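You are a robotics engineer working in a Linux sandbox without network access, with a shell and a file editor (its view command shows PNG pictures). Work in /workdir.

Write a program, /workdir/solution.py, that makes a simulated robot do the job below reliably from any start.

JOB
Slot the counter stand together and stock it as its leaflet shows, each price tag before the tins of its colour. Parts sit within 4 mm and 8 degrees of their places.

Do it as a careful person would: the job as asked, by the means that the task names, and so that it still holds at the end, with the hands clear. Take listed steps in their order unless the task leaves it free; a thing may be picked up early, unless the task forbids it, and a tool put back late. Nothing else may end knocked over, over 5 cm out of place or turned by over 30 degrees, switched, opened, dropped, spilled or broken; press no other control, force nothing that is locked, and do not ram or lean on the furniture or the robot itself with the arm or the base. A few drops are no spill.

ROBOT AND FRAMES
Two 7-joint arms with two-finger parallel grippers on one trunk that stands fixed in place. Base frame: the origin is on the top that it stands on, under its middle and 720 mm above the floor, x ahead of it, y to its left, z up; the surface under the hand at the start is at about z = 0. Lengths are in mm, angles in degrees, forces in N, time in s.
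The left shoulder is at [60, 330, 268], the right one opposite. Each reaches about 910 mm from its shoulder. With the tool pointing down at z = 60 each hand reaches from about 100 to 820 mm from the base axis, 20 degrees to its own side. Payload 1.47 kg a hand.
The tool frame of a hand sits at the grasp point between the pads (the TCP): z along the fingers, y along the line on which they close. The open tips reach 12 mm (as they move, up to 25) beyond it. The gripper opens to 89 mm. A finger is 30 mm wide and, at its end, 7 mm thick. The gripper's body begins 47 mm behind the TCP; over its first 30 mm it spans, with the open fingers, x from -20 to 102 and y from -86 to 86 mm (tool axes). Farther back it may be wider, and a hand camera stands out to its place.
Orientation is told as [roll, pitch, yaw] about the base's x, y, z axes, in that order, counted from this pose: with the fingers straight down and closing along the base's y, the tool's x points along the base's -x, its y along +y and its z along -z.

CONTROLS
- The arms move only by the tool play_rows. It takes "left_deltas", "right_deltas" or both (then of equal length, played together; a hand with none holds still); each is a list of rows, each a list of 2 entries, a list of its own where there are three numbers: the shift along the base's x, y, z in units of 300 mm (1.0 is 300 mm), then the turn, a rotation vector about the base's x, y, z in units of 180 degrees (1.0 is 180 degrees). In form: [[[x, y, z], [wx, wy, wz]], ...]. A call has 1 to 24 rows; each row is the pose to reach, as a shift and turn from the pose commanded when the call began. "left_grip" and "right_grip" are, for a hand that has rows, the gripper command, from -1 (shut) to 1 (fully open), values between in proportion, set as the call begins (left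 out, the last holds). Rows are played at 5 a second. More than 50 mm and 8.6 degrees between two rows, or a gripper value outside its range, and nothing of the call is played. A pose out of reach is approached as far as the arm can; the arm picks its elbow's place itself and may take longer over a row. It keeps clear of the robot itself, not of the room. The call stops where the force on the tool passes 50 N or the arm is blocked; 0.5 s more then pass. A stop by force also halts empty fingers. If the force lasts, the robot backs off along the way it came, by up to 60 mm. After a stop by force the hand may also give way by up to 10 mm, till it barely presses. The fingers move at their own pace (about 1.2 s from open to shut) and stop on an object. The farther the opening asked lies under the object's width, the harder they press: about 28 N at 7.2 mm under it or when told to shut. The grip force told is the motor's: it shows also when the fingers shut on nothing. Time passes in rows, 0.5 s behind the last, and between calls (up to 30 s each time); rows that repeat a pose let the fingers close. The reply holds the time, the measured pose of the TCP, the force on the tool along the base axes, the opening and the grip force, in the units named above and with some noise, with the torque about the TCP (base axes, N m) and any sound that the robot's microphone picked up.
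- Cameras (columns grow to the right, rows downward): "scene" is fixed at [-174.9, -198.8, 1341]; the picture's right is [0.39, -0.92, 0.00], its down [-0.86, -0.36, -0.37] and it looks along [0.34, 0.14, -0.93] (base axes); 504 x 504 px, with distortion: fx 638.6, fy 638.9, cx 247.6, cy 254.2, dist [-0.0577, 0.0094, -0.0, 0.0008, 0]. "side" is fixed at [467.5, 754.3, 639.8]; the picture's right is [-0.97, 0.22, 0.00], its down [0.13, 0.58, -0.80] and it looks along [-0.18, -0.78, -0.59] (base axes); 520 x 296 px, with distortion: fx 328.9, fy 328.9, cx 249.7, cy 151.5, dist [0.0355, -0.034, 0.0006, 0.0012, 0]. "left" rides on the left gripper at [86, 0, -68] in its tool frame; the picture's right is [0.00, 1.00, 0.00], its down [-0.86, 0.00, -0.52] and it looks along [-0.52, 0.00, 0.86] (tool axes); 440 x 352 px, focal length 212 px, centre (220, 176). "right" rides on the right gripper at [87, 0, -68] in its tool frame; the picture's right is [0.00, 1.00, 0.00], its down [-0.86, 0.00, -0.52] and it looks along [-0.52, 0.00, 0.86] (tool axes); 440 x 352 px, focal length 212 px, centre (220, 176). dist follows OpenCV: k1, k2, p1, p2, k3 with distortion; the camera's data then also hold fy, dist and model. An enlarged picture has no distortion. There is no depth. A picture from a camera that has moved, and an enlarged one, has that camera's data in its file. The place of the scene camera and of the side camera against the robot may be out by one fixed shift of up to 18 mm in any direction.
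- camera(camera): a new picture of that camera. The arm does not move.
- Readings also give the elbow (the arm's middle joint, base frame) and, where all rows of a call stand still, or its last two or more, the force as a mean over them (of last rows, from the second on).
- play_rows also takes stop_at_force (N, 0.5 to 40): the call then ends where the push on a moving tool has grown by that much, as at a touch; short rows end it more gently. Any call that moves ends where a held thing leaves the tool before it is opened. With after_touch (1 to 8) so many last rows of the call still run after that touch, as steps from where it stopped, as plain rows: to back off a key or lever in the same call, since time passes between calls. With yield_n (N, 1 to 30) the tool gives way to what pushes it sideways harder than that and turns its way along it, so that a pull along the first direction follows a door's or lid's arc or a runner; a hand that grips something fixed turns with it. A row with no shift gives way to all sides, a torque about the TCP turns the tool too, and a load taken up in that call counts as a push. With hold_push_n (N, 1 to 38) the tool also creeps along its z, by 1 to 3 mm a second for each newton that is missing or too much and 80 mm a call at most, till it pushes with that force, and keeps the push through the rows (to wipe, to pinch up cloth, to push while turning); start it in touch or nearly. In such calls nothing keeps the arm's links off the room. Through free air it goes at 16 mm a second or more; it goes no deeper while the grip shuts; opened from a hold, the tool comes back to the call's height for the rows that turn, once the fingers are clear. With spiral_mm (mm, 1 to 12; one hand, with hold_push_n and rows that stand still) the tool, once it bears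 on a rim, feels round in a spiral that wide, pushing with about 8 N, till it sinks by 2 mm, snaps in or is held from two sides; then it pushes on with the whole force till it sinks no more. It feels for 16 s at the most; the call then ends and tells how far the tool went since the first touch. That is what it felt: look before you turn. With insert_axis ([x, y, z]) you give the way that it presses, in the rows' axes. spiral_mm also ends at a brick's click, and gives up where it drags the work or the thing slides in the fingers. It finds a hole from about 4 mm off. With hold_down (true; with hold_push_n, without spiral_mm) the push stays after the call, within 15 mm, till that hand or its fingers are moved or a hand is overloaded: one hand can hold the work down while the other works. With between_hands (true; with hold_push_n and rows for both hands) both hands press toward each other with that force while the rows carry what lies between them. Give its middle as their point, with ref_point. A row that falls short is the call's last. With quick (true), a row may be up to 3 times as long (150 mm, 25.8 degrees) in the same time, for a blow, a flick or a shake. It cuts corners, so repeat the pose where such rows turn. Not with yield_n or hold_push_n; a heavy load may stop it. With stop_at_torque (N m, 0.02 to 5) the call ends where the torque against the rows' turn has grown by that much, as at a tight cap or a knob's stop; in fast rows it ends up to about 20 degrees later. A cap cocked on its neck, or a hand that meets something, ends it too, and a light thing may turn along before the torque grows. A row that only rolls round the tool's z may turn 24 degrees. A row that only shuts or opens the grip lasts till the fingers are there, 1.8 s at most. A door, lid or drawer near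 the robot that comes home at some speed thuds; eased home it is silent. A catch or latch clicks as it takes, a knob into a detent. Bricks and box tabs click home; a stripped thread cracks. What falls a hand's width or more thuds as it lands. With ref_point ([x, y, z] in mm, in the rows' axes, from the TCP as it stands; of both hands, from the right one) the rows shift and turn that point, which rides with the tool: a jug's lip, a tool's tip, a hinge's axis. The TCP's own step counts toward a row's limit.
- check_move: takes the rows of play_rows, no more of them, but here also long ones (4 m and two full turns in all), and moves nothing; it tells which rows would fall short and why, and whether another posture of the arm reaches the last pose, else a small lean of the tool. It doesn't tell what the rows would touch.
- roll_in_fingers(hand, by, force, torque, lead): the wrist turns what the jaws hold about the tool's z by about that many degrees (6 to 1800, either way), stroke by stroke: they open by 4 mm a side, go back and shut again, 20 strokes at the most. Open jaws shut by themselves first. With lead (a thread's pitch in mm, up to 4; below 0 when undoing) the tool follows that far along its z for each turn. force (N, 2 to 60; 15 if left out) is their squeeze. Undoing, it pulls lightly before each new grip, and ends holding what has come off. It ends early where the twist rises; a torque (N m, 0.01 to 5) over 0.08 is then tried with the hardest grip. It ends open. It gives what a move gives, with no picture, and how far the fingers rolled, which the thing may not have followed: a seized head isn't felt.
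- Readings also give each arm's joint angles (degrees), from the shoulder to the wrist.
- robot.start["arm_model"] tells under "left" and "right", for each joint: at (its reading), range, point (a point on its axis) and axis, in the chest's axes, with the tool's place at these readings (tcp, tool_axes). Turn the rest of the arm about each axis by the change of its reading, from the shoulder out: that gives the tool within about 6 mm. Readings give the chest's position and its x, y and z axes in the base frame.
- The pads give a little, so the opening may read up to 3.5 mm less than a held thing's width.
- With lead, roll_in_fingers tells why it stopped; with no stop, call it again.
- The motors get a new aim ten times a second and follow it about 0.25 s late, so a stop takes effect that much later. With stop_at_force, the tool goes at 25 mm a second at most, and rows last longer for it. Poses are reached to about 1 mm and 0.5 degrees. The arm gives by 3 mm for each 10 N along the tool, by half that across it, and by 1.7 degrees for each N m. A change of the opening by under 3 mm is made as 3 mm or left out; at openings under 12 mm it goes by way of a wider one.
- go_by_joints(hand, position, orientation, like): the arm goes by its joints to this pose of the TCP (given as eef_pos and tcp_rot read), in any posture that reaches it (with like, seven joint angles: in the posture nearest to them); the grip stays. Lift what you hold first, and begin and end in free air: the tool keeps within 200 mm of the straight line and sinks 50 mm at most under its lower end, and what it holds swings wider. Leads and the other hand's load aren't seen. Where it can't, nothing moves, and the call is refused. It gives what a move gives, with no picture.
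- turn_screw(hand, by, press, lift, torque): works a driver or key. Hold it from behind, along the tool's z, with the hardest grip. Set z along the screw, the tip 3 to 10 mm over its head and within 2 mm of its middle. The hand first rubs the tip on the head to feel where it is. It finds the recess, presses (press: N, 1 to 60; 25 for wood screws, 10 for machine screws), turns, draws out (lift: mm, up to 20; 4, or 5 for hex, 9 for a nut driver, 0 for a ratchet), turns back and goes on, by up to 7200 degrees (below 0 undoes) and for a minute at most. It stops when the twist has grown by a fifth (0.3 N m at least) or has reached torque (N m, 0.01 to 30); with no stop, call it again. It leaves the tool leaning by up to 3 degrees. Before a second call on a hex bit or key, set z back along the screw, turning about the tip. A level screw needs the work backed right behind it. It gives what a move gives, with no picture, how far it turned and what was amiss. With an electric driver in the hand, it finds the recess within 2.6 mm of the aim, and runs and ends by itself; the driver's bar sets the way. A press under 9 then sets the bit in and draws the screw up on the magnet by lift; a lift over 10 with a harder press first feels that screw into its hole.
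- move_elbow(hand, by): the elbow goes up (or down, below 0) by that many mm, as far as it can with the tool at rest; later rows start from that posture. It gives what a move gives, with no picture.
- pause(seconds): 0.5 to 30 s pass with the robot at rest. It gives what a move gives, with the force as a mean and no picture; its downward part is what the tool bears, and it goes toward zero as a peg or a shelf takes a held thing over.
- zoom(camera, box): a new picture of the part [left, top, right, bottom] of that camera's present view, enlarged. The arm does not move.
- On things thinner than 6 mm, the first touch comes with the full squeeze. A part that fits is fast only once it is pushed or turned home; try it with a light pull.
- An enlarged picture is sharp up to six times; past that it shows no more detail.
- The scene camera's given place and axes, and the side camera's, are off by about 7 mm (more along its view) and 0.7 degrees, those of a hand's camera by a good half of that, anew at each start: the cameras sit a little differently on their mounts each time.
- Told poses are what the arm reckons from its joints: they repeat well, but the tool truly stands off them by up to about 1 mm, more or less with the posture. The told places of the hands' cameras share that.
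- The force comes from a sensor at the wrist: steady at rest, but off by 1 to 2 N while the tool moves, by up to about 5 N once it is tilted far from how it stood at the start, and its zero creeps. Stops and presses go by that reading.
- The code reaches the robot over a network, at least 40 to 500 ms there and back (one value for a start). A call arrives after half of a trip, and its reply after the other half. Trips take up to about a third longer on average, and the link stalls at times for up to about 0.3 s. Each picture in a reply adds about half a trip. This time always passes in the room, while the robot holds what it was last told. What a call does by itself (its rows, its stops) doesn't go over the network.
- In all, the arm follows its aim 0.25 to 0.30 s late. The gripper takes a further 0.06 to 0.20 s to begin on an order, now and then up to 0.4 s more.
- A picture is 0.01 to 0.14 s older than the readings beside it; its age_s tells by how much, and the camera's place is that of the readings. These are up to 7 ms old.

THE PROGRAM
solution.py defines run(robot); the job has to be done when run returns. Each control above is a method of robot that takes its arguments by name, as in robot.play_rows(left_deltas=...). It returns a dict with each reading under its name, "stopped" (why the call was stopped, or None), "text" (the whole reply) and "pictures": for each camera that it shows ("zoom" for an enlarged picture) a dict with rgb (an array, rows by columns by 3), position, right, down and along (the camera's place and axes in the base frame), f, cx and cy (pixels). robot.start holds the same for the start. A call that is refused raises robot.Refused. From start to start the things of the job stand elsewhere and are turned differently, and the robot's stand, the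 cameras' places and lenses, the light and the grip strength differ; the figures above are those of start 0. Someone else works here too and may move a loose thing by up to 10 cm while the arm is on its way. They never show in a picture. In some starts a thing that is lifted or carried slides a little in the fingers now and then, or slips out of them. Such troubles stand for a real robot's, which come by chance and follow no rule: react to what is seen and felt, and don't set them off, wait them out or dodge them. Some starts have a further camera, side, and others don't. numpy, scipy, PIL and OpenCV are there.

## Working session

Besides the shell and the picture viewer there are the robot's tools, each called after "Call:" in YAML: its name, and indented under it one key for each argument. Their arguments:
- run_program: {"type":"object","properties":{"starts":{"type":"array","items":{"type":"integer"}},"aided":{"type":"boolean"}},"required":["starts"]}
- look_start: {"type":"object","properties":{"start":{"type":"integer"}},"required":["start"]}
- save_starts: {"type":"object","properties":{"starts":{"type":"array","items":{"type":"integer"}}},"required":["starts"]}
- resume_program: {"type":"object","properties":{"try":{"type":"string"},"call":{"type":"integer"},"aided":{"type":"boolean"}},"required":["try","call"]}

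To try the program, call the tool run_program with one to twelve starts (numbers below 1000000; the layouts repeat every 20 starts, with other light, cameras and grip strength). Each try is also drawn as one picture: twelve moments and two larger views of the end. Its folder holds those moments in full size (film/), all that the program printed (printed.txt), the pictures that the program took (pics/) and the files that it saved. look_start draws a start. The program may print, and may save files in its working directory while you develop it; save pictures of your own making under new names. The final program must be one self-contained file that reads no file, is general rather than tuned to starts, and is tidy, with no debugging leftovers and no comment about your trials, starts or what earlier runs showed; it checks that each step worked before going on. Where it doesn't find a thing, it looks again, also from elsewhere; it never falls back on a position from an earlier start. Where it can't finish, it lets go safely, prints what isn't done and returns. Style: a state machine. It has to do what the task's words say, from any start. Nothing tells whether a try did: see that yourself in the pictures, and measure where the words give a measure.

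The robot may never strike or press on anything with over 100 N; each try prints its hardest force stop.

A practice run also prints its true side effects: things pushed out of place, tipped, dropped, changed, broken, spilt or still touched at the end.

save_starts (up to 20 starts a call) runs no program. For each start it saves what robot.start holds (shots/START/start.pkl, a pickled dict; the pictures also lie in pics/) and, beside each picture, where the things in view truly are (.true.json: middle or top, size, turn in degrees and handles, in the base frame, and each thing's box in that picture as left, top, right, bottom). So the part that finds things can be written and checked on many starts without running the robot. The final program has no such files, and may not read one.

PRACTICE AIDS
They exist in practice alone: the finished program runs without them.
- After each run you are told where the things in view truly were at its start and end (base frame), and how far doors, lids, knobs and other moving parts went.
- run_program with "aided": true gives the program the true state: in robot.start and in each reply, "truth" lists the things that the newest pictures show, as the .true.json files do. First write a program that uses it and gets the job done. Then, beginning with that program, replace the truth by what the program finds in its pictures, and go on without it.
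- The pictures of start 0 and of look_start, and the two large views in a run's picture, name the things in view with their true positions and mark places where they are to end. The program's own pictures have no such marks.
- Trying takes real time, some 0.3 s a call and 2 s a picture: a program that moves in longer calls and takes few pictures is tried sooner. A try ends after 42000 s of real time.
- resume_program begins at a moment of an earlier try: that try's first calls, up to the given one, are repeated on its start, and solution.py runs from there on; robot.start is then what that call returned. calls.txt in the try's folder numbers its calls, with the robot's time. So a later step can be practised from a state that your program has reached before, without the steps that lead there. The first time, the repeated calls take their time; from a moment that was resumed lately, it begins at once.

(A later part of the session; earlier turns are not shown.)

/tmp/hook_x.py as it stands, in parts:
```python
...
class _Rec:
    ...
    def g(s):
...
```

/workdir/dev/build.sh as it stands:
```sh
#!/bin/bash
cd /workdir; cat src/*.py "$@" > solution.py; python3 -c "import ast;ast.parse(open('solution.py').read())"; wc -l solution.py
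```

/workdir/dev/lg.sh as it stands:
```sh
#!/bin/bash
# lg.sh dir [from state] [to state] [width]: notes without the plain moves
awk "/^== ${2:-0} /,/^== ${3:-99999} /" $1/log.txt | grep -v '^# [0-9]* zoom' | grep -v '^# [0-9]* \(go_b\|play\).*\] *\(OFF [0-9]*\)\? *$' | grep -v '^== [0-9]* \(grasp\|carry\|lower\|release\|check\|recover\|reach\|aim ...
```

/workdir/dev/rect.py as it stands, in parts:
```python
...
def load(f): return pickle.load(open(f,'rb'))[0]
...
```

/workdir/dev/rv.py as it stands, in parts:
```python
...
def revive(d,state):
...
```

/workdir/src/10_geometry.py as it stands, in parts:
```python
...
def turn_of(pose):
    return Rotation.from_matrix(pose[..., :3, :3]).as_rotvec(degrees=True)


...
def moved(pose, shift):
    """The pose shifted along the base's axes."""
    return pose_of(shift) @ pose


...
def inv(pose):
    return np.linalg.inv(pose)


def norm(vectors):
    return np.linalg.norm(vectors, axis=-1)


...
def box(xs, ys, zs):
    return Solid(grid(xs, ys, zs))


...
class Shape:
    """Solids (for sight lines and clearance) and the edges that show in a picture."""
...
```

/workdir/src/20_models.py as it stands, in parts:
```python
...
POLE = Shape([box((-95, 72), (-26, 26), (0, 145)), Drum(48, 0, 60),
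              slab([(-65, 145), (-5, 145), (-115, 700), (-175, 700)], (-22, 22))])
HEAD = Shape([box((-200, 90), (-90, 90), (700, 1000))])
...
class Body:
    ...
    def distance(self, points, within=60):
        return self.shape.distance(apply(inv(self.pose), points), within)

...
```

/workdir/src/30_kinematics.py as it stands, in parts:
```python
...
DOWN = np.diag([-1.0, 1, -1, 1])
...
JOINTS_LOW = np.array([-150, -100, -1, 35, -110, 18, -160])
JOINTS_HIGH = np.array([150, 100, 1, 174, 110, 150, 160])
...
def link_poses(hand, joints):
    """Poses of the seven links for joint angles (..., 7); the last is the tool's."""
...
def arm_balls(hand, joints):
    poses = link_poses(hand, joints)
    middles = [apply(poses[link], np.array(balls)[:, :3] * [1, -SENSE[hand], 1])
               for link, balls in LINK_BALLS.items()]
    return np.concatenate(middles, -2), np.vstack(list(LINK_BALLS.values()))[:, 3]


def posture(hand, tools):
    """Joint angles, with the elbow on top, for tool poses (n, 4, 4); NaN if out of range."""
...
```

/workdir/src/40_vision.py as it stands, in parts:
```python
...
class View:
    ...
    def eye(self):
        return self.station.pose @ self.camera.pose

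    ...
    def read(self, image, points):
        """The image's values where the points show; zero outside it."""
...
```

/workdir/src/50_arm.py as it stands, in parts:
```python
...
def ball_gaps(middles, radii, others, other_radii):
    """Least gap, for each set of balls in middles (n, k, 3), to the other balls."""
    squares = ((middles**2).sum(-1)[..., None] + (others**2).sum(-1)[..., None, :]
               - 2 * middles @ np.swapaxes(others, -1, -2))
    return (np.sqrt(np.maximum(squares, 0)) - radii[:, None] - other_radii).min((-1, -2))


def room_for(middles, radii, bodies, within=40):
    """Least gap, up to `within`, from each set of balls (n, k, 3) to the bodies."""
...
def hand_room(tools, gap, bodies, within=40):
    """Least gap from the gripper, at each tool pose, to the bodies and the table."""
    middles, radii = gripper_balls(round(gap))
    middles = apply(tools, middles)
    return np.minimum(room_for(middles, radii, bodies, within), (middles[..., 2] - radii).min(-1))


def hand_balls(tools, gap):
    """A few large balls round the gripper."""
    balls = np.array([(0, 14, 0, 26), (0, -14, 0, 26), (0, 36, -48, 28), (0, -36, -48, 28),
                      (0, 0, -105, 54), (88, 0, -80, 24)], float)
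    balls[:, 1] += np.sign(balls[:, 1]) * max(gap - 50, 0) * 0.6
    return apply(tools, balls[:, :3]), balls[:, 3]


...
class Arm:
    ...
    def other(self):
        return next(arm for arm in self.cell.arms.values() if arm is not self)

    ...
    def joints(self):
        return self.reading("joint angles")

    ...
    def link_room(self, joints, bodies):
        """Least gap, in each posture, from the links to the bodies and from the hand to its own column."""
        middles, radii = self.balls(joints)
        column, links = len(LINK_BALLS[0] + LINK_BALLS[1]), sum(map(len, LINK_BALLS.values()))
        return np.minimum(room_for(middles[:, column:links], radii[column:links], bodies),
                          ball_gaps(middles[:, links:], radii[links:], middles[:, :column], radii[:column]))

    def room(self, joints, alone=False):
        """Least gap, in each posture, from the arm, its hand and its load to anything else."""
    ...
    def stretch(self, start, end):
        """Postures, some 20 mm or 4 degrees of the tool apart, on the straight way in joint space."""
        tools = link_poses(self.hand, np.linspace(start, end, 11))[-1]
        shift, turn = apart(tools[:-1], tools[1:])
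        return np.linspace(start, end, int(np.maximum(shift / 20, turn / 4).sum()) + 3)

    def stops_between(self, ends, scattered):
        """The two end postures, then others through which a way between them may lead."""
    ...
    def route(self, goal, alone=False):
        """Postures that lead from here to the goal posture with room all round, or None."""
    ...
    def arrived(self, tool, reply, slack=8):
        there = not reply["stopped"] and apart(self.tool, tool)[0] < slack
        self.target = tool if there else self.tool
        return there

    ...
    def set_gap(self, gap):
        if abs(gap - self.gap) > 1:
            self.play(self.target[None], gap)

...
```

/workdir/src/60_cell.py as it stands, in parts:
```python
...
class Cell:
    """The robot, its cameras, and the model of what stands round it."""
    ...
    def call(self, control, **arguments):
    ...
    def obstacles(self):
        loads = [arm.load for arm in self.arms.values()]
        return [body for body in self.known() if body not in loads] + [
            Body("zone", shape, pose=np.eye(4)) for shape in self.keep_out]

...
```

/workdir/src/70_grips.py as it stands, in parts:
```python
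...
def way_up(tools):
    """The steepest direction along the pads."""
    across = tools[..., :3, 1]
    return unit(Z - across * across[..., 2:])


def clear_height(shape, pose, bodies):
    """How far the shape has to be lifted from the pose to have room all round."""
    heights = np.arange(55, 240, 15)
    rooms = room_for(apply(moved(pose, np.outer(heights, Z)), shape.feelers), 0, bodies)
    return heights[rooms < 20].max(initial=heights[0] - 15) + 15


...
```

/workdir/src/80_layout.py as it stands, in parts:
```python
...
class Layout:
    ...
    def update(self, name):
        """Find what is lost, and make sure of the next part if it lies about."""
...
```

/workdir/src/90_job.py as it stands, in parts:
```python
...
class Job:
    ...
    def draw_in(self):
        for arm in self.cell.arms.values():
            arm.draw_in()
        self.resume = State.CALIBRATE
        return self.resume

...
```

```bash
cd /workdir && grep -n -B3 -A1 REFUSED runs/033_*/log.txt | cut -c1-230
```

```text
runs/033_start47/log.txt-363-# 228 zoom right 212
runs/033_start47/log.txt-364-# 229 go_b l t 438.60 [257.2 152.4 409.5] [  0.1   0.2 168.5] F [-0.3  0.2  0. ] gap 12.80 [ 40 -38   1 120   1  98  30]  
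runs/033_start47/log.txt-365-# 230 go_b l t 442.70 [155.3  -5.  513.1] [-13.1  64.  104.9] F [-0.5 -1.1 -0.4] gap 12.80 [   4  -56   20  121 -122  -60  133] OFF 101 
runs/033_start47/log.txt:366:# 231 go_by_joints REFUSED it found no way there; nothing moved
runs/033_start47/log.txt-367-!! SETBACK go_by_joints was refused: it found no way there; nothing moved
--
runs/033_start51/log.txt-426-# 277 go_b l t 507.90 [193.9 424.  503.6] [  0.4  -0.1 -88. ] F [ 0.6 -0.2  0.1] gap 12.80 [-35 -45   0 105   0 120  57]  
runs/033_start51/log.txt-427-# 278 go_b r t 510.10 [ 195.7 -437.   296.3] [  9.5 -29.3  86.9] F [ 1.   0.2 -0.1] gap 9.60 [-55 -37   1 138  11 108  37]  
runs/033_start51/log.txt-428-# 279 go_b r t 512.20 [ 210.2 -234.1  393.5] [ -4.4 -22.6 128.4] F [1.  0.2 0. ] gap 9.60 [ -1 -52   0 131  22 111  58]  
runs/033_start51/log.txt:429:# 280 go_by_joints REFUSED it found no way there; nothing moved
runs/033_start51/log.txt-430-!! SETBACK go_by_joints was refused: it found no way there; nothing moved
runs/033_start51/log.txt-431-== 62 recover t 512.20 strawberry tag
runs/033_start51/log.txt-432-== 63 carry t 512.20 strawberry tag
runs/033_start51/log.txt:433:# 281 go_by_joints REFUSED it found no way there; nothing moved
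runs/033_start51/log.txt-434-!! SETBACK go_by_joints was refused: it found no way there; nothing moved
runs/033_start51/log.txt-435-== 64 recover t 512.20 strawberry tag
runs/033_start51/log.txt-436-== 65 carry t 512.20 strawberry tag
runs/033_start51/log.txt:437:# 282 go_by_joints REFUSED it found no way there; nothing moved
runs/033_start51/log.txt-438-!! SETBACK go_by_joints was refused: it found no way there; nothing moved
--
runs/033_start51/log.txt-616-# 375 go_b l t 749.10 [383.3 129.  388.1] [   3.3  -19.  -155.6] F [ 0.2 -0.3  0. ] gap 12.80 [ 20 -10   1 101  16 100  47]  
runs/033_start51/log.txt-617-# 376 go_b l t 750.60 [256.8 152.8 408.7] [ -0.1   0.1 167.4] F [ 0.2 -0.1 -0.1] gap 12.80 [ 40 -38   1 120   1  98  28]  
runs/033_start51/log.txt-618-# 377 go_b l t 752.90 [255.3 -23.7 292.9] [ -9.7  -2.5 123.3] F [ 0.5  0.  -0.3] gap 12.80 [ 63 -11   3 118  -9  78  11]  
runs/033_start51/log.txt:619:# 378 go_by_joints REFUSED it found no way there; nothing moved
runs/033_start51/log.txt-620-!! SETBACK go_by_joints was refused: it found no way there; nothing moved
```

```bash
cd /workdir && cat > /tmp/t3.py <<'E'
exec(open('/workdir/dev/rv.py').read())
for d,ks in (('runs/033_start47',[229,230,231]),('runs/033_start51',[279,280,281,282,377,378])):
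    C=pickle.load(open(d+'/calls.pkl','rb'))
    R={}
    for i,(n,kw,r) in enumerate(C):
        if i in ks: print(d[-2:],i,kw['hand'],np.round(kw['position']),np.round(kw['orientation']),np.round(kw['like']),'| from',np.round(R[kw['hand']+'_joint angles']),'other',np.round(R[('left' if kw['hand']=='right' else 'right')+'_joint angles']), r if isinstance(r,str) else '')
        if not isinstance(r,str): R.update(r)
    print(C[0][2]['pictures']['scene']['position'])
E
python3 /tmp/t3.py; dev/lg.sh runs/033_start51 58 112 170 | grep -v 'confirm\|gauge'
```

```text
47 229 left [257. 152. 409.] [  0.   0. 168.] [ 42. -38.   0. 120.   0.  98.  30.] | from [ -9. -15.  -1.  70.  -0. 125.  30.] other [ 44.  -5.   1. 135.  -0.  50. -44.] 
47 230 left [155.  -5. 513.] [-13.  64. 105.] [ 83. -63.   0. 146. -33.  38.  31.] | from [ 40. -38.   1. 120.   1.  98.  30.] other [ 44.  -5.   1. 135.  -0.  50. -44.] 
47 231 left [214.  20. 264.] [-48.   7.  68.] [ 80. -49.  -0. 164. -55.  45.   5.] | from [   4.  -56.   20.  121. -122.  -60.  133.] other [ 44.  -5.   1. 135.  -0.  50. -44.] it found no way there; nothing moved
[  13.3 -288.5 1092. ]
51 279 right [ 210. -234.  393.] [ -4. -23. 128.] [ -0. -52.   0. 131.  22. 111.  58.] | from [-55. -37.   1. 138.  11. 108.  37.] other [-35. -45.  -0. 105.   0. 120.  57.] 
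51 280 right [  -5. -181.  483.] [-19. -24. 175.] [ 54. -68.   0. 125.  33. 114.  80.] | from [ -1. -52.   0. 131.  22. 111.  58.] other [-35. -45.  -0. 105.   0. 120.  57.] it found no way there; nothing moved
51 281 right [  -5. -181.  483.] [-19. -24. 175.] [ 54. -68.   0. 125.  33. 114.  80.] | from [ -1. -52.   0. 131.  22. 111.  58.] other [-35. -45.  -0. 105.   0. 120.  57.] it found no way there; nothing moved
51 282 right [  -5. -181.  483.] [-19. -24. 175.] [ 54. -68.   0. 125.  33. 114.  80.] | from [ -1. -52.   0. 131.  22. 111.  58.] other [-35. -45.  -0. 105.   0. 120.  57.] it found no way there; nothing moved
51 377 left [255. -25. 293.] [ -9.  -3. 123.] [ 66. -11.   0. 118.  -9.  78.  12.] | from [ 40. -38.   1. 120.   1.  98.  28.] other [-121.  -15.   -3.   70.   -1.  125.  141.] 
51 378 left [ 108. -153.  118.] [-13. -11.  74.] [ 91.  16.   0. 115. -18.  58.  -6.] | from [ 63. -11.   3. 118.  -9.  78.  11.] other [-121.  -15.   -3.   70.   -1.  125.  141.] it found no way there; nothing moved
[  34.6  -28.8 1075.3]
== 58 choose t 483.90 
MOVE str tag right cost 100 [164.3 -358.7 26 -0.5 -0.2 -88.6] -> str tag grip [17 0 28.3 0 -40 180]
# 280 go_by_joints REFUSED it found no way there; nothing moved
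!! SETBACK go_by_joints was refused: it found no way there; nothing moved
# 281 go_by_joints REFUSED it found no way there; nothing moved
!! SETBACK go_by_joints was refused: it found no way there; nothing moved
# 282 go_by_joints REFUSED it found no way there; nothing moved
!! SETBACK go_by_joints was refused: it found no way there; nothing moved
== 68 set_down t 518.90 str tag
# 287 play r t 524.30 [203.8 -515.4 41.9] [0.1 -40.1 17.5] F [0.5 -1.6 0.6] gap 9.60 [-81 -12 0 171 60 47 29] STOP
depth 0.16
== 71 choose t 527.60 
 study str tag 0.78 [1.9 0.4 0.2 0.2 -0.3 0.1] [99 97 88]
 study str tag 0.55 [0.7 0 -0.3 0 0.5 -0] [51 98 155]
 study str tag 0.80 [-0.1 0 -0.2 0 0 0] [99 98 89]
 study str tag 0.56 [0.6 0 0.7 0 0.1 -0] [53 98 155]
MOVE str tag right cost 45 [218 -510.6 12.4 0 -0.1 -162.5] -> str tag grip [-2 0 19.1 0 10 -180]
!! SETBACK the right arm has no free way
!! SETBACK the right arm has no free way
!! SETBACK the right arm has no free way
== 81 set_down t 582.90 str tag
# 309 play r t 588.50 [222.5 -508.9 31.5] [0 10 17.6] F [0.8 0 0.3] gap 9.60 [-46 -14 3 170 -16 30 134] STOP
depth -1.09
== 84 choose t 593.20 
 study str tag 0.77 [0.7 0.2 1.7 0.4 -0.7 0] [98 91 97]
 study str tag 0.60 [0.3 0 -0.4 0.4 -0.2 0.2] [58 93 155]
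 study str tag 0.79 [0 0 -0.2 0 0 0] [98 92 98]
 study str tag 0.59 [0.3 0 -0.1 0.2 0 0.1] [58 93 155]
MOVE str tag right cost 53 [219.8 -509.6 13.2 0.1 0 -162.4] -> str tag grip [10.2 0 19.1 0 -10 0]
!! SETBACK the right arm has no free way
!! SETBACK the right arm has no free way
!! SETBACK the right arm has no free way
== 94 set_down t 645.70 str tag
# 330 play r t 651.20 [210.8 -513.1 32.1] [0 -10 -162.7] F [0.8 0.1 0.7] gap 9.60 [-45 -16 -1 171 -19 30 -47] STOP
depth -0.52
== 97 choose t 656.00 
 study str tag 0.75 [-0.7 -0.2 1 0.1 -0.4 0.2] [97 91 101]
 study str tag 0.65 [0 0 -0.1 0 0 -0] [72 92 126]
 study str tag 0.76 [0 0 -0.4 0 0 0] [97 92 101]
 study str tag 0.65 [0 0 0 0 0 -0] [72 92 126]
MOVE str tag right cost 76 [220.2 -509.7 12.5 0.1 -0.1 -162.7] -> str tag grip [18.4 0 20.6 0 40 0]
!! SETBACK the right arm has no free way
!! SETBACK the right arm has no free way
hold err [-3.4 0.3 1 0.1 0.8 0.1]
== 107 press t 724.70 str tag
# 364 play r t 728.10 [389.3 -32.4 79.1] [-0.2 39.4 92.1] F [0.3 -1.9 2.5] gap 9.60 [55 30 -1 103 -23 80 153] STOP
depth 0.04
sits str tag True [2.1 -0.1 0.3 0.3 -0.4 -0.2]
== 110 choose t 734.90 
# 378 go_by_joints REFUSED it found no way there; nothing moved
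!! SETBACK go_by_joints was refused: it found no way there; nothing moved
== 111 give_up t 752.90 str tag
rss 585
```

View /workdir/runs/033_start51/film.png

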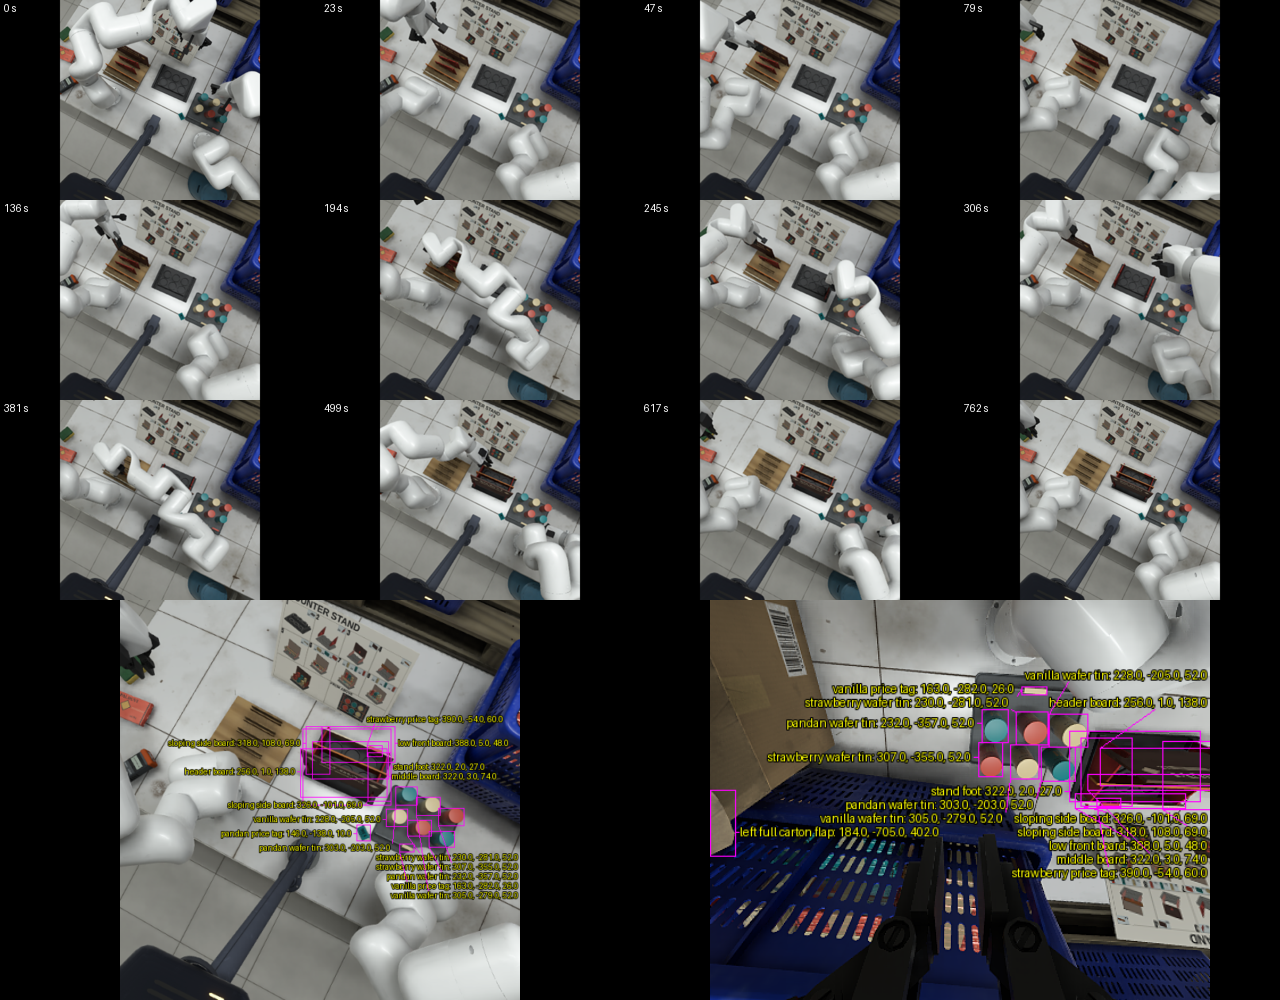

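```bash
cd /workdir; grep -n -A2 '^POLE\|^HEAD' runs/031_start51/solution.py | cut -c1-200; cat > /tmp/t4.py <<'E'
exec(open('/workdir/dev/lib.py').read())
import re
# all commanded postures with outcome
rows=[]
for f in sorted(glob.glob('runs/0[0-3]*/calls.pkl')):
    try: C=pickle.load(open(f,'rb'))
    except Exception as e: continue
    R={}
    for i,(n,kw,r) in enumerate(C):
        if n=='go_by_joints' and 'like' in kw:
            h=kw['hand']; o='left' if h=='right' else 'right'
            off=None if isinstance(r,str) else np.abs(np.array(r[h+'_joint angles'])-kw['like']).max()
            rows.append((f[5:-10],i,h,np.array(kw['like']),np.array(R[h+'_joint angles']),np.array(R[o+'_joint angles']),off,R[h+'_finger_gap'],None if isinstance(r,str) else np.array(r[h+'_joint angles'])))
        if not isinstance(r,str): R.update({k:v for k,v in r.items() if k!='pictures'})
    del C
pickle.dump(rows,open('my/postures.pkl','wb')); print(len(rows))
for r in rows:
    if r[6] is None or r[6]>8: print(r[0],r[1],r[2][0],r[3].round(),'from',r[4].round(),'off',r[6] and round(r[6]))
E
python3 /tmp/t4.py
```

```text
356:POLE = Shape([box((-95, 72), (-26, 26), (0, 145)), Drum(48, 0, 60), box((-55, 5), (-22, 22), (145, 740))])
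357:HEAD = Shape([box((-130, 90), (-90, 90), (740, 1000))])
358-# Where low things and tall things may stand, as long as they haven't been seen.
359-LOW_ZONE = Shape([box((90, 900), (-900, 900), (0, 170))])
2193
013_start20 169 l [ 19.  -4.   2. 121.  -1.  63. -21.] from [  50.   16.    4.  107.   -2.   58. -123.] off 9
015_start4 287 r [ 57.  -3.  -0. 148. -31.  56. -36.] from [ 35.  -4.   4. 139.  -0.  59.  23.] off 14
015_start4 308 r [  41.    1.    0.  139.  -38.   47. -148.] from [ 32.  14.   5. 120. -28.  62. -35.] off 10
015_start4 564 l [ 63.   2.   0. 105.  -2.  87. -14.] from [ 50.   1.   5. 124.  -4.  64. -19.] off 10
021_start23 483 r [-125.    0.    0.   39.    0.  141.  -54.] from [-81. -10.  -0.  60.   0. 130. -54.] off 11
025_start20 24 l [ 30.  -1.  -0. 107.  13.  87. 121.] from [-21.  -5.   0.  94.   9. 100. 127.] off 25
029_start23 7 l [  2.  -1.  -0. 108. -17.  80.   7.] from [-25.  -4.  -4. 108.   3.  82.  69.] off 10
031_start51 150 l [ 60.   5.   0. 108.  -8.  77. -80.] from [ 14. -20.  -0. 107.  -4.  98. -66.] off 12
031_start54 15 l [ 81.  35.   0.  53. -38.  59.  31.] from [ 57.  -2.   5.  87. -18.  78. -11.] off None
033_start47 175 l [ 46.   6.   0. 100.  -0.  74. 135.] from [ -5. -27.   2. 128.   1.  78.  87.] off 9
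033_start47 197 r [ 39.  -1.  -0. 108.   2.  75. -51.] from [ 14.  22.  -0.  62.  24. 111.  49.] off 8
033_start47 215 r [ 40.  -3.  -0.  96.   0.  87. -49.] from [ 30.  -3.   9. 114.   1.  69. -50.] off 10
033_start47 230 l [ 83. -63.   0. 146. -33.  38.  31.] from [ 40. -38.   1. 120.   1.  98.  30.] off 102
033_start47 231 l [ 80. -49.  -0. 164. -55.  45.   5.] from [   4.  -56.   20.  121. -122.  -60.  133.] off None
033_start47 359 r [ 58.  -2.  -0. 136.   0.  45. 148.] from [ 52.  -6.   6. 130.   1.  55.  58.] off 11
033_start47 376 r [ 58.  -4.  -0. 130.  -0.  54. 149.] from [ 47.   1.  12. 134.  -0.  46. 149.] off 12
033_start51 280 r [ 54. -68.   0. 125.  33. 114.  80.] from [ -1. -52.   0. 131.  22. 111.  58.] off None
033_start51 281 r [ 54. -68.   0. 125.  33. 114.  80.] from [ -1. -52.   0. 131.  22. 111.  58.] off None
033_start51 282 r [ 54. -68.   0. 125.  33. 114.  80.] from [ -1. -52.   0. 131.  22. 111.  58.] off None
033_start51 378 l [ 91.  16.   0. 115. -18.  58.  -6.] from [ 63. -11.   3. 118.  -9.  78.  11.] off None
033_start54 157 l [ 18.  -3.   1. 123.   0.  60.  65.] from [ 51.  14.   1. 105.  -1.  61.  58.] off 14
```

```bash
cd /workdir && cat > /tmp/t5.py <<'E'
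exec(open('/workdir/dev/lib.py').read())
rows=pickle.load(open('my/postures.pkl','rb'))
def balls(h,j,gap):
    t=link_poses(h,j)[-1]; a=arm_balls(h,j); b=hand_balls(t,gap); return np.vstack([a[0],b[0]])[6:],np.r_[a[1],b[1]][6:]
M={'slant':POLE,'head':HEAD,'vert':Shape([box((-55,5),(-22,22),(145,740))]),'base':Shape([box((-95,72),(-26,26),(0,145))])}
def gaps(r):
    m,rad=balls(r[2],r[3],r[7]); o={}
    for k,s in M.items():
        d=s.distance(m,400)-rad; o[k]=(round(d.min()),m[d.argmin()].round().astype(int).tolist(),int(rad[d.argmin()]))
    om,orad=balls('left' if r[2]=='right' else 'right',r[5],20)
    o['arm']=round(ball_gaps(m[None],rad,om,orad)[0]); return o
for r in rows:
    if (r[6] is None or r[6]>20) and r[1] not in(281,282): print(r[0],r[1],gaps(r))
ok=[r for r in rows if r[6] is not None and r[6]<8]; G=[gaps(r) for r in ok]
for k in M: print(k,sorted({(g[k][0],tuple(g[k][1]),g[k][2]) for g in G})[:7])
E
python3 /tmp/t5.py
```

```text
025_start20 24 {'slant': (189, [24, 268, 268], 62), 'head': (156, [183, 259, 615], 54), 'vert': (184, [24, 268, 268], 62), 'base': (209, [24, 268, 268], 62), 'arm': 258}
031_start54 15 {'slant': (130, [93, 121, 477], 58), 'head': (91, [104, 49, 556], 54), 'vert': (48, [104, 49, 556], 54), 'base': (256, [-11, 319, 268], 62), 'arm': -17}
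033_start47 230 {'slant': (145, [108, 77, 558], 54), 'head': (60, [129, 20, 626], 24), 'vert': (63, [108, 77, 558], 54), 'base': (257, [-11, 321, 268], 62), 'arm': 96}
033_start47 231 {'slant': (89, [31, 121, 452], 48), 'head': (197, [124, 196, 492], 38), 'vert': (54, [57, 107, 425], 46), 'base': (125, [159, 43, 269], 28), 'arm': 58}
033_start51 280 {'slant': (136, [-2, -168, 488], 26), 'head': (116, [54, -240, 626], 52), 'vert': (115, [20, -165, 536], 28), 'base': (227, [2, -287, 268], 62), 'arm': 324}
033_start51 378 {'slant': (69, [57, -31, 437], 48), 'head': (102, [58, 92, 544], 54), 'vert': (4, [57, -8, 457], 48), 'base': (94, [62, -148, 156], 28), 'arm': 18}
slant [(29, (126, -4, 159), 26), (30, (82, -83, 131), 28), (34, (-20, -72, 405), 28), (34, (127, -55, 207), 54), (37, (25, 36, 415), 46), (38, (126, -29, 180), 26), (40, (-108, -120, 396), 58)]
head [(-3, (134, -75, 691), 48), (11, (116, 78, 648), 48), (11, (149, -80, 691), 48), (13, (149, -28, 701), 46), (13, (151, -81, 691), 48), (15, (139, -33, 660), 48), (16, (140, -32, 660), 48)]
vert [(-22, (25, 36, 415), 46), (-6, (47, -2, 412), 48), (-1, (38, -55, 491), 48), (2, (29, 33, 350), 24), (5, (32, 33, 317), 24), (5, (32, 33, 427), 24), (11, (64, 21, 517), 48)]
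base [(29, (126, -4, 159), 26), (30, (82, -83, 131), 28), (34, (127, -55, 207), 54), (38, (126, -29, 180), 26), (47, (139, 56, 214), 54), (56, (133, -106, 190), 54), (60, (139, 55, 232), 54)]
```

```bash
cd /workdir && cat > /tmp/t6.py <<'E'
exec(open('/workdir/dev/rv.py').read())
rows=pickle.load(open('my/postures.pkl','rb')); J=np.array([r[3] for r in rows if r[6] is not None and r[6]<8]); print(J.min(0),J.max(0),np.percentile(J[:,1],[0.2,0.5,1,2,5]))
P=np.array([link_poses(r[2],r[3])[-1][:3,3] for r in rows if r[6] is not None and r[6]<8]); k=np.argsort(norm(P[:,:2]))[:8]; print(P[k].round()); print(P[np.argsort(P[:,0])[:5]].round())
for st in (74,87,100):
    job,cell,lay,V=revive('runs/033_start51',st); m=job.move; arm=m.arm
    tool=m.goal@inv(arm.hold); h=clear_height(m.part.shape,m.goal,[b for b in cell.obstacles() if b is not m.part])
    G=posture(arm.hand,moved(tool,np.outer((h,h/2,0),way_up(tool)))); print(st,arm.joints.round(),G[0].round(),h,'room',arm.room(np.array([arm.joints,G[0]]),True),arm.room(np.array([arm.joints,G[0]])),arm.other.joints.round())
    for _ in range(3):
        t=time.time(); w=arm.route(G[0],True); print(None if w is None else w.round(),time.time()-t)
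print(lay.crates.place,lay.leaflet.place,[ (s.low,s.high) for s in cell.keep_out])
E
python3 /tmp/t6.py
```

```text
[-125.55  -91.01  -19.2    35.57  -95.49   -1.01 -160.  ] [144.14  63.74  13.67 174.    96.61 146.92 160.2 ] [-90.68 -85.84 -81.01 -75.81 -66.53]
[[ 92.  14. 357.]
 [ 88. -58. 346.]
 [ 79.  75. 365.]
 [ 79.  75. 365.]
 [ 79.  75. 365.]
 [ 79.  75. 365.]
 [ 79.  75. 365.]
 [ 79.  75. 365.]]
[[-105. -565.  578.]
 [-105.  565.  578.]
 [-105. -565.  578.]
 [-105. -565.  578.]
 [-105.  565.  578.]]
74 [-43. -28.   2. 168. -11.  46. 129.] [ 43.   5.   0. 127.  -9.  55. 137.] 55 room [40.   32.39] [40.   32.39] [-35. -45.  -0. 105.   0. 120.  57.]
None 3.751694679260254
None 3.72119402885437
None 3.7866218090057373
87 [-43. -30.  -2. 170. -13.  46. -52.] [ 42.   3.   0. 129. -10.  55. -44.] 55 room [34.96 32.39] [34.96 32.39] [-35. -45.  -0. 105.   0. 120.  57.]
None 3.8310348987579346
None 3.7746341228485107
None 3.7849950790405273
100 [ -84.  -27.   -0.  173.   49.   56. -138.] [ 54.  25.   0. 102. -23.  87. 151.] 55 room [40.   32.39] [40.   32.39] [-35. -45.  -0. 105.   0. 120.  57.]
None 3.9422619342803955
None 3.9239182472229004
None 3.7813711166381836
[ 376.43 -242.14    0.  ] [480.71 172.94   0.  ] [(array([-200.,  -90.,  700.]), array([  90.,   90., 1000.]))]
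```

```bash
cd /workdir && cat > /tmp/t7.py <<'E'
exec(open('/workdir/dev/rv.py').read())
job,cell,lay,V=revive('runs/033_start51',74); m=job.move; arm=m.arm
a=arm.joints; g=np.array([43,5,0,127,-9,55,137.])
def why(j):
    t=link_poses(arm.hand,j[None])[-1]; o=[]
    for b in cell.obstacles():
        mid,rad=arm.balls(j[None]); r=room_for(mid[:,12:30],rad[12:30],[b])[0]; h=hand_room(t,arm.gap,[b])[0]
        if min(r,h)<25: o.append((b.name,int(r),int(h)))
    return int(arm.room(j[None],True)[0]),int(arm.link_room(j[None],[])[0]),t[0,:3,3].round(),o
for s in arm.stops_between(np.array([a,g]),0): print(s.round(),why(s))
print()
for f in np.linspace(0,1,9):
    j=np.array([-43,-38,0,120,0,98,129])*(1-f)+f*np.array([42,-38,0,120,0,98,133]); print(j.round(),why(j))
E
python3 /tmp/t7.py
```

```text
[-43. -28.   2. 168. -11.  46. 129.] (40, 40, array([ 220., -509.,   86.]), [])
[ 43.   5.   0. 127.  -9.  55. 137.] (30, 40, array([392., -54., 131.]), [])
[-121.  -12.   -5.  170.   44.   66. -132.] (30, 40, array([ 102., -509.,   68.]), [])
[-55. -43.   2. 172.   9.  50. -79.] (40, 40, array([ 215., -512.,  121.]), [])
[-42. -28.  -0. 168. -12.  46. 129.] (40, 40, array([ 220., -510.,   87.]), [])
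[-41. -37.  -0. 164. -10.  58. 127.] (40, 40, array([ 220., -509.,  136.]), [])
[-40. -42.  -0. 157.  -9.  71. 125.] (40, 40, array([ 220., -509.,  196.]), [])
[-40. -44.  -0. 146.  -8.  83. 124.] (40, 40, array([ 220., -509.,  266.]), [])
[-39. -42.  -0. 132.  -8.  95. 123.] (40, 40, array([ 220., -509.,  346.]), [])
[ 43.   1.   0. 123.  -8.  63. 136.] (40, 40, array([392., -54., 181.]), [])
[ 43.  -2.  -0. 117.  -8.  73. 135.] (40, 40, array([392., -54., 241.]), [])
[ 44.  -4.  -0. 107.  -7.  84. 133.] (40, 40, array([392., -54., 311.]), [])
[ 44.  -2.  -0.  92.  -7.  97. 132.] (40, 40, array([392., -54., 391.]), [])
[-43. -38.   0. 120.   0.  98. 129.] (40, 40, array([ 253., -512.,  409.]), [])
[-43. -12.   0.  92.   0. 100. 129.] (-4, 40, array([ 344., -597.,  454.]), [('crates', 40, -4)])
[ 43. -38.   0. 120.   0.  98. 137.] (40, 40, array([ 254., -149.,  409.]), [])
[ 43. -12.   0.  92.   0. 100. 137.] (40, 40, array([345., -64., 454.]), [])
[ 42. -38.   0. 120.   0.  98. 129.] (40, 40, array([ 257., -152.,  409.]), [])
[ 42. -12.   0.  92.   0. 100. 129.] (40, 40, array([350., -69., 454.]), [])
[ 42. -38.   0. 120.   0.  98. 133.] (40, 40, array([ 257., -152.,  409.]), [])
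[ 42. -12.   0.  92.   0. 100. 133.] (40, 40, array([350., -69., 454.]), [])
[ 42. -38.   0. 120.   0.  98. 137.] (40, 40, array([ 257., -152.,  409.]), [])
[ 42. -12.   0.  92.   0. 100. 137.] (40, 40, array([350., -69., 454.]), [])

[-43. -38.   0. 120.   0.  98. 129.] (40, 40, array([ 254., -511.,  409.]), [])
[-32. -38.   0. 120.   0.  98. 130.] (23, 40, array([ 284., -472.,  409.]), [('crates', 40, 23)])
[-22. -38.   0. 120.   0.  98. 130.] (1, 40, array([ 306., -428.,  409.]), [('crates', 40, 1)])
[-11. -38.   0. 120.   0.  98. 130.] (-9, 40, array([ 320., -381.,  409.]), [('crates', 40, -9)])
[ -0. -38.   0. 120.   0.  98. 131.] (-15, 40, array([ 325., -332.,  409.]), [('crates', 40, -15)])
[ 10. -38.   0. 120.   0.  98. 132.] (-12, 40, array([ 321., -283.,  409.]), [('crates', 40, -12)])
[ 21. -38.   0. 120.   0.  98. 132.] (0, 40, array([ 308., -236.,  409.]), [('crates', 40, 0)])
[ 31. -38.   0. 120.   0.  98. 132.] (34, 40, array([ 287., -192.,  409.]), [])
[ 42. -38.   0. 120.   0.  98. 133.] (40, 40, array([ 257., -152.,  409.]), [])
```

```bash
cd /workdir && cat > /tmp/x.py <<'E'

def run(robot):
    cell=Cell(robot); L,R=cell.arms['left'],cell.arms['right']
    for a in (L,R): a.draw_in()
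    def go(a,j,tag=''):
        j=np.array(j,float); t=link_poses(a.hand,j)[-1]
        rows=[[((t-a.target)[:3,3]/300).tolist(),(turn_of(t@inv(a.target))/180).tolist()]]
        why=robot.check_move(**{a.hand+'_deltas':rows})['text'][:260] if tag else ''
        try:
            r=cell.call('go_by_joints',hand=a.hand,position=t[:3,3].tolist(),orientation=Rotation.from_matrix((t@DOWN)[:3,:3]).as_euler('xyz',degrees=True).tolist(),like=j.tolist()); a.arrived(t,r)
            off=np.abs(a.joints-j).max()
            if tag: print(tag,j.round(),'off',round(off),why if off>8 else '')
            return off<20
        except Setback as e: print(tag,j.round(),'REFUSED',why); return False
    def walk(a,p,q,n):
        for j in np.linspace(p,q,n+1)[1:]:
            if not go(a,j,'w'): break
    for a in (L,R): a.set_gap(12); go(a,[-35,-45,0,105,0,120,57])
    p,q=[-1,-52,0,131,22,111,58],[54,-68,0,125,33,114,80]
    go(R,p); go(R,q,'direct'); go(R,p); walk(R,p,q,6); go(R,p); go(R,[-35,-45,0,105,0,120,57])
    p,q=[40,-38,0,120,0,98,30],[83,-63,0,146,-33,38,31]
    go(L,[0,-45,0,105,0,120,40]); go(L,p); walk(L,p,q,5); go(L,[80,-49,0,164,-55,45,5],'end')
E
dev/build.sh /tmp/x.py
```

```text
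2450 solution.py
```

Call:
run_program:
  starts: [47]

```text
start 47: the program ran to its end; ended at 46 s after 29 calls; force stops 0; side effects: none; picture: runs/034_start47/film.png
truly, at the start (base frame, mm): stand foot middle [350.0, -34.0, 27.0], turned -91.0 degrees; sloping side board middle [315.0, 240.0, 65.0], turned -90.0 degrees; sloping side board middle [359.0, 240.0, 65.0], turned -90.0 degrees; low front board middle [227.0, 240.0, 28.0], turned -90.0 degrees; middle board middle [271.0, 240.0, 32.0], turned -90.0 degrees; header board middle [403.0, 240.0, 86.0], turned -90.0 degrees; strawberry price tag middle [202.0, -382.0, 26.0], turned -94.0 degrees; strawberry wafer tin middle [274.0, -311.0, 52.0], turned -94.0 degrees; strawberry wafer tin middle [343.0, -392.0, 52.0], turned -94.0 degrees; pandan price tag middle [212.0, -230.0, 26.0], turned -94.0 degrees; pandan wafer tin middle [269.0, -386.0, 52.0], turned -94.0 degrees; pandan wafer tin middle [354.0, -240.0, 52.0], turned -94.0 degrees; vanilla price tag middle [227.0, -358.0, 18.0], turned 88.0 degrees; vanilla wafer tin middle [279.0, -235.0, 52.0], turned -94.0 degrees; vanilla wafer tin middle [349.0, -316.0, 52.0], turned -94.0 degrees; left full carton flap middle [234.0, -755.0, 402.0], turned to 243.0 degrees (shut 0.0, open 190.0)
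truly, at the end (base frame, mm): stand foot middle [350.0, -34.0, 27.0], turned -91.0 degrees; sloping side board middle [315.0, 240.0, 65.0], turned -90.0 degrees; sloping side board middle [359.0, 240.0, 65.0], turned -90.0 degrees; low front board middle [227.0, 240.0, 28.0], turned -90.0 degrees; middle board middle [271.0, 240.0, 32.0], turned -90.0 degrees; header board middle [403.0, 240.0, 86.0], turned -90.0 degrees; strawberry price tag middle [202.0, -382.0, 26.0], turned -94.0 degrees; strawberry wafer tin middle [274.0, -311.0, 52.0], turned -94.0 degrees; strawberry wafer tin middle [343.0, -392.0, 52.0], turned -94.0 degrees; pandan price tag middle [212.0, -230.0, 26.0], turned -94.0 degrees; pandan wafer tin middle [269.0, -386.0, 52.0], turned -94.0 degrees; pandan wafer tin middle [354.0, -240.0, 52.0], turned -94.0 degrees; vanilla price tag middle [227.0, -358.0, 18.0], turned 88.0 degrees; vanilla wafer tin middle [279.0, -235.0, 52.0], turned -94.0 degrees; vanilla wafer tin middle [349.0, -316.0, 52.0], turned -94.0 degrees; left full carton flap middle [234.0, -755.0, 402.0], turned to 243.0 degrees (shut 0.0, open 190.0)
truly, parts that move: left full carton flap turns from 0 (shut) to 190 (open) degrees: 243 at the start, 243 to 243 on the way, 243 at the end
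direct [ 54. -68.   0. 125.  33. 114.  80.] off 209 every row is in reach
 [ -1. -52.   0. 131.  22. 111.  58.] REFUSED 
w [  8. -55.   0. 130.  24. 112.  62.] REFUSED every row is in reach
w [ 49. -43.   0. 125.  -7.  86.  30.] off 0 
w [ 57. -48.   0. 130. -13.  74.  30.] off 2 
w [ 66. -53.   0. 136. -20.  62.  31.] off 2 
w [ 74. -58.   0. 141. -26.  50.  31.] off 3 
w [ 83. -63.   0. 146. -33.  38.  31.] off 2 
end [ 80. -49.   0. 164. -55.  45.   5.] off 2
```

```bash
cd /workdir && cat > /tmp/x.py <<'E'

import pickle
def run(robot):
    cell=Cell(robot); L,R=cell.arms['left'],cell.arms['right']; rec=[]
    for a in (L,R): a.draw_in()
    def go(a,j,keep=True):
        j=np.array(j,float); t=link_poses(a.hand,j)[-1]; p=a.joints; t0=cell.readings['time_s']
        try:
            r=cell.call('go_by_joints',hand=a.hand,position=t[:3,3].tolist(),orientation=Rotation.from_matrix((t@DOWN)[:3,:3]).as_euler('xyz',degrees=True).tolist(),like=j.tolist()); a.arrived(t,r)
            rec.append((a.hand,p,j,a.joints,keep,cell.readings['time_s']-t0,r['stopped'])); return np.abs(a.joints-j).max()<30
        except Setback as e: rec.append((a.hand,p,j,None,keep,0,None)); return False
    rest=[-35,-45,0,105,0,120,0]
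    for a in (L,R): a.set_gap(12); go(a,rest)
    for j in ([-65,-15,0,70,0,125,0],[-95,-15,0,70,0,125,0]): go(R,j)
    a=L; rng=np.random.default_rng(int(cell.cameras['scene'].whole.eye[2,3])); n=0; good=np.array(rest,float)
    try:
      while n<330:
        p=a.joints; q=p+rng.uniform(-1,1,7)*[55,50,0,60,70,60,120]*rng.choice([0.35,0.6,1]); q[2]=0
        if (q<JOINTS_LOW).any() or (q>JOINTS_HIGH).any() or not -70<q[0]<100 or q[1]>0 or q[3]<80: continue
        t=link_poses(a.hand,q)[-1]
        if t[2,2]>-0.3 or t[2,3]>650 or a.room(a.stretch(p,q)[2:]).min()<25: continue
        n+=1
        if not go(a,q) and np.abs(a.joints-p).max()>1:
            for k in range(40):
                z=p if k==0 else np.array(rest)+rng.uniform(-1,1,7)*[60,20,0,20,30,20,120]
                if go(a,z,False): break
            else: print('stuck',n); break
    finally: pickle.dump(rec,open('rec.pkl','wb'))
E
dev/build.sh /tmp/x.py
```

```text
2456 solution.py
```

Call:
run_program:
  starts: [47,54]

```text
start 47: the program ran to its end; ended at 697 s after 359 calls; force stops 0; side effects: none; picture: runs/035_start47/film.png
truly, at the start (base frame, mm): stand foot middle [350.0, -34.0, 27.0], turned -91.0 degrees; sloping side board middle [315.0, 240.0, 65.0], turned -90.0 degrees; sloping side board middle [359.0, 240.0, 65.0], turned -90.0 degrees; low front board middle [227.0, 240.0, 28.0], turned -90.0 degrees; middle board middle [271.0, 240.0, 32.0], turned -90.0 degrees; header board middle [403.0, 240.0, 86.0], turned -90.0 degrees; strawberry price tag middle [202.0, -382.0, 26.0], turned -94.0 degrees; strawberry wafer tin middle [274.0, -311.0, 52.0], turned -94.0 degrees; strawberry wafer tin middle [343.0, -392.0, 52.0], turned -94.0 degrees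; pandan price tag middle [212.0, -230.0, 26.0], turned -94.0 degrees; pandan wafer tin middle [269.0, -386.0, 52.0], turned -94.0 degrees; pandan wafer tin middle [354.0, -240.0, 52.0], turned -94.0 degrees; vanilla price tag middle [227.0, -358.0, 18.0], turned 88.0 degrees; vanilla wafer tin middle [279.0, -235.0, 52.0], turned -94.0 degrees; vanilla wafer tin middle [349.0, -316.0, 52.0], turned -94.0 degrees; left full carton flap middle [234.0, -755.0, 402.0], turned to 243.0 degrees (shut 0.0, open 190.0)
truly, at the end (base frame, mm): stand foot middle [350.0, -34.0, 27.0], turned -91.0 degrees; sloping side board middle [315.0, 240.0, 65.0], turned -90.0 degrees; sloping side board middle [359.0, 240.0, 65.0], turned -90.0 degrees; low front board middle [227.0, 240.0, 28.0], turned -90.0 degrees; middle board middle [271.0, 240.0, 32.0], turned -90.0 degrees; header board middle [403.0, 240.0, 86.0], turned -90.0 degrees; strawberry price tag middle [202.0, -382.0, 26.0], turned -94.0 degrees; strawberry wafer tin middle [274.0, -311.0, 52.0], turned -94.0 degrees; strawberry wafer tin middle [343.0, -392.0, 52.0], turned -94.0 degrees; pandan price tag middle [212.0, -230.0, 26.0], turned -94.0 degrees; pandan wafer tin middle [269.0, -386.0, 52.0], turned -94.0 degrees; pandan wafer tin middle [354.0, -240.0, 52.0], turned -94.0 degrees; vanilla price tag middle [227.0, -358.0, 18.0], turned 88.0 degrees; vanilla wafer tin middle [279.0, -235.0, 52.0], turned -94.0 degrees; vanilla wafer tin middle [349.0, -316.0, 52.0], turned -94.0 degrees; left full carton flap middle [234.0, -755.0, 402.0], turned to 243.0 degrees (shut 0.0, open 190.0)
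truly, parts that move: left full carton flap turns from 0 (shut) to 190 (open) degrees: 243 at the start, 243 to 243 on the way, 243 at the end; barcode reader clear key slides from 0 (shut) to 2 (open) mm: -0 at the start, -0 to -0 on the way, -0 at the end

start 54: the program ran to its end; ended at 707 s after 363 calls; force stops 0; side effects: none; picture: runs/035_start54/film.png
truly, at the start (base frame, mm): stand foot middle [326.0, 8.0, 27.0], turned -84.0 degrees; sloping side board middle [316.0, 315.0, 65.0], turned -95.0 degrees; sloping side board middle [360.0, 311.0, 65.0], turned -95.0 degrees; low front board middle [228.0, 322.0, 28.0], turned -95.0 degrees; middle board middle [272.0, 318.0, 32.0], turned -95.0 degrees; header board middle [404.0, 307.0, 86.0], turned -95.0 degrees; strawberry price tag middle [205.0, -329.0, 17.0], turned -90.0 degrees; strawberry wafer tin middle [263.0, -278.0, 52.0], turned -128.0 degrees; strawberry wafer tin middle [362.0, -356.0, 52.0], turned -90.0 degrees; pandan price tag middle [220.0, -204.0, 26.0], turned -90.0 degrees; pandan wafer tin middle [287.0, -356.0, 52.0], turned -90.0 degrees; pandan wafer tin middle [362.0, -204.0, 52.0], turned -90.0 degrees; vanilla price tag middle [302.0, -192.0, 18.0], turned -89.0 degrees; vanilla wafer tin middle [260.0, -201.0, 52.0], turned 0.0 degrees; vanilla wafer tin middle [362.0, -280.0, 52.0], turned -90.0 degrees; strawberry wafer multipack middle [501.0, -406.0, 257.0], turned 87.0 degrees
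truly, at the end (base frame, mm): stand foot middle [326.0, 8.0, 27.0], turned -84.0 degrees; sloping side board middle [316.0, 315.0, 65.0], turned -95.0 degrees; sloping side board middle [360.0, 311.0, 65.0], turned -95.0 degrees; low front board middle [228.0, 322.0, 28.0], turned -95.0 degrees; middle board middle [272.0, 318.0, 32.0], turned -95.0 degrees; header board middle [404.0, 307.0, 86.0], turned -95.0 degrees; strawberry price tag middle [205.0, -329.0, 17.0], turned -90.0 degrees; strawberry wafer tin middle [263.0, -278.0, 52.0], turned -128.0 degrees; strawberry wafer tin middle [362.0, -356.0, 52.0], turned -90.0 degrees; pandan price tag middle [220.0, -204.0, 26.0], turned -90.0 degrees; pandan wafer tin middle [287.0, -356.0, 52.0], turned -90.0 degrees; pandan wafer tin middle [362.0, -204.0, 52.0], turned -90.0 degrees; vanilla price tag middle [302.0, -192.0, 18.0], turned -89.0 degrees; vanilla wafer tin middle [260.0, -201.0, 52.0], turned 0.0 degrees; vanilla wafer tin middle [362.0, -280.0, 52.0], turned -90.0 degrees; left full carton flap middle [234.0, -705.0, 402.0], turned to 243.0 degrees (shut 0.0, open 190.0)
truly, parts that move: barcode reader power key slides from 0 (shut) to 2 (open) mm: -0 at the start, -0 to -0 on the way, -0 at the end; barcode reader clear key slides from 0 (shut) to 2 (open) mm: -0 at the start, -0 to -0 on the way, -0 at the end; cardboard liner flap turns from 0 (shut) to 93 (open) degrees: 93 at the start, 93 to 93 on the way, 93 at the end; left full carton flap turns from 0 (shut) to 190 (open) degrees: 243 at the start, 243 to 243 on the way, 243 at the end
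```

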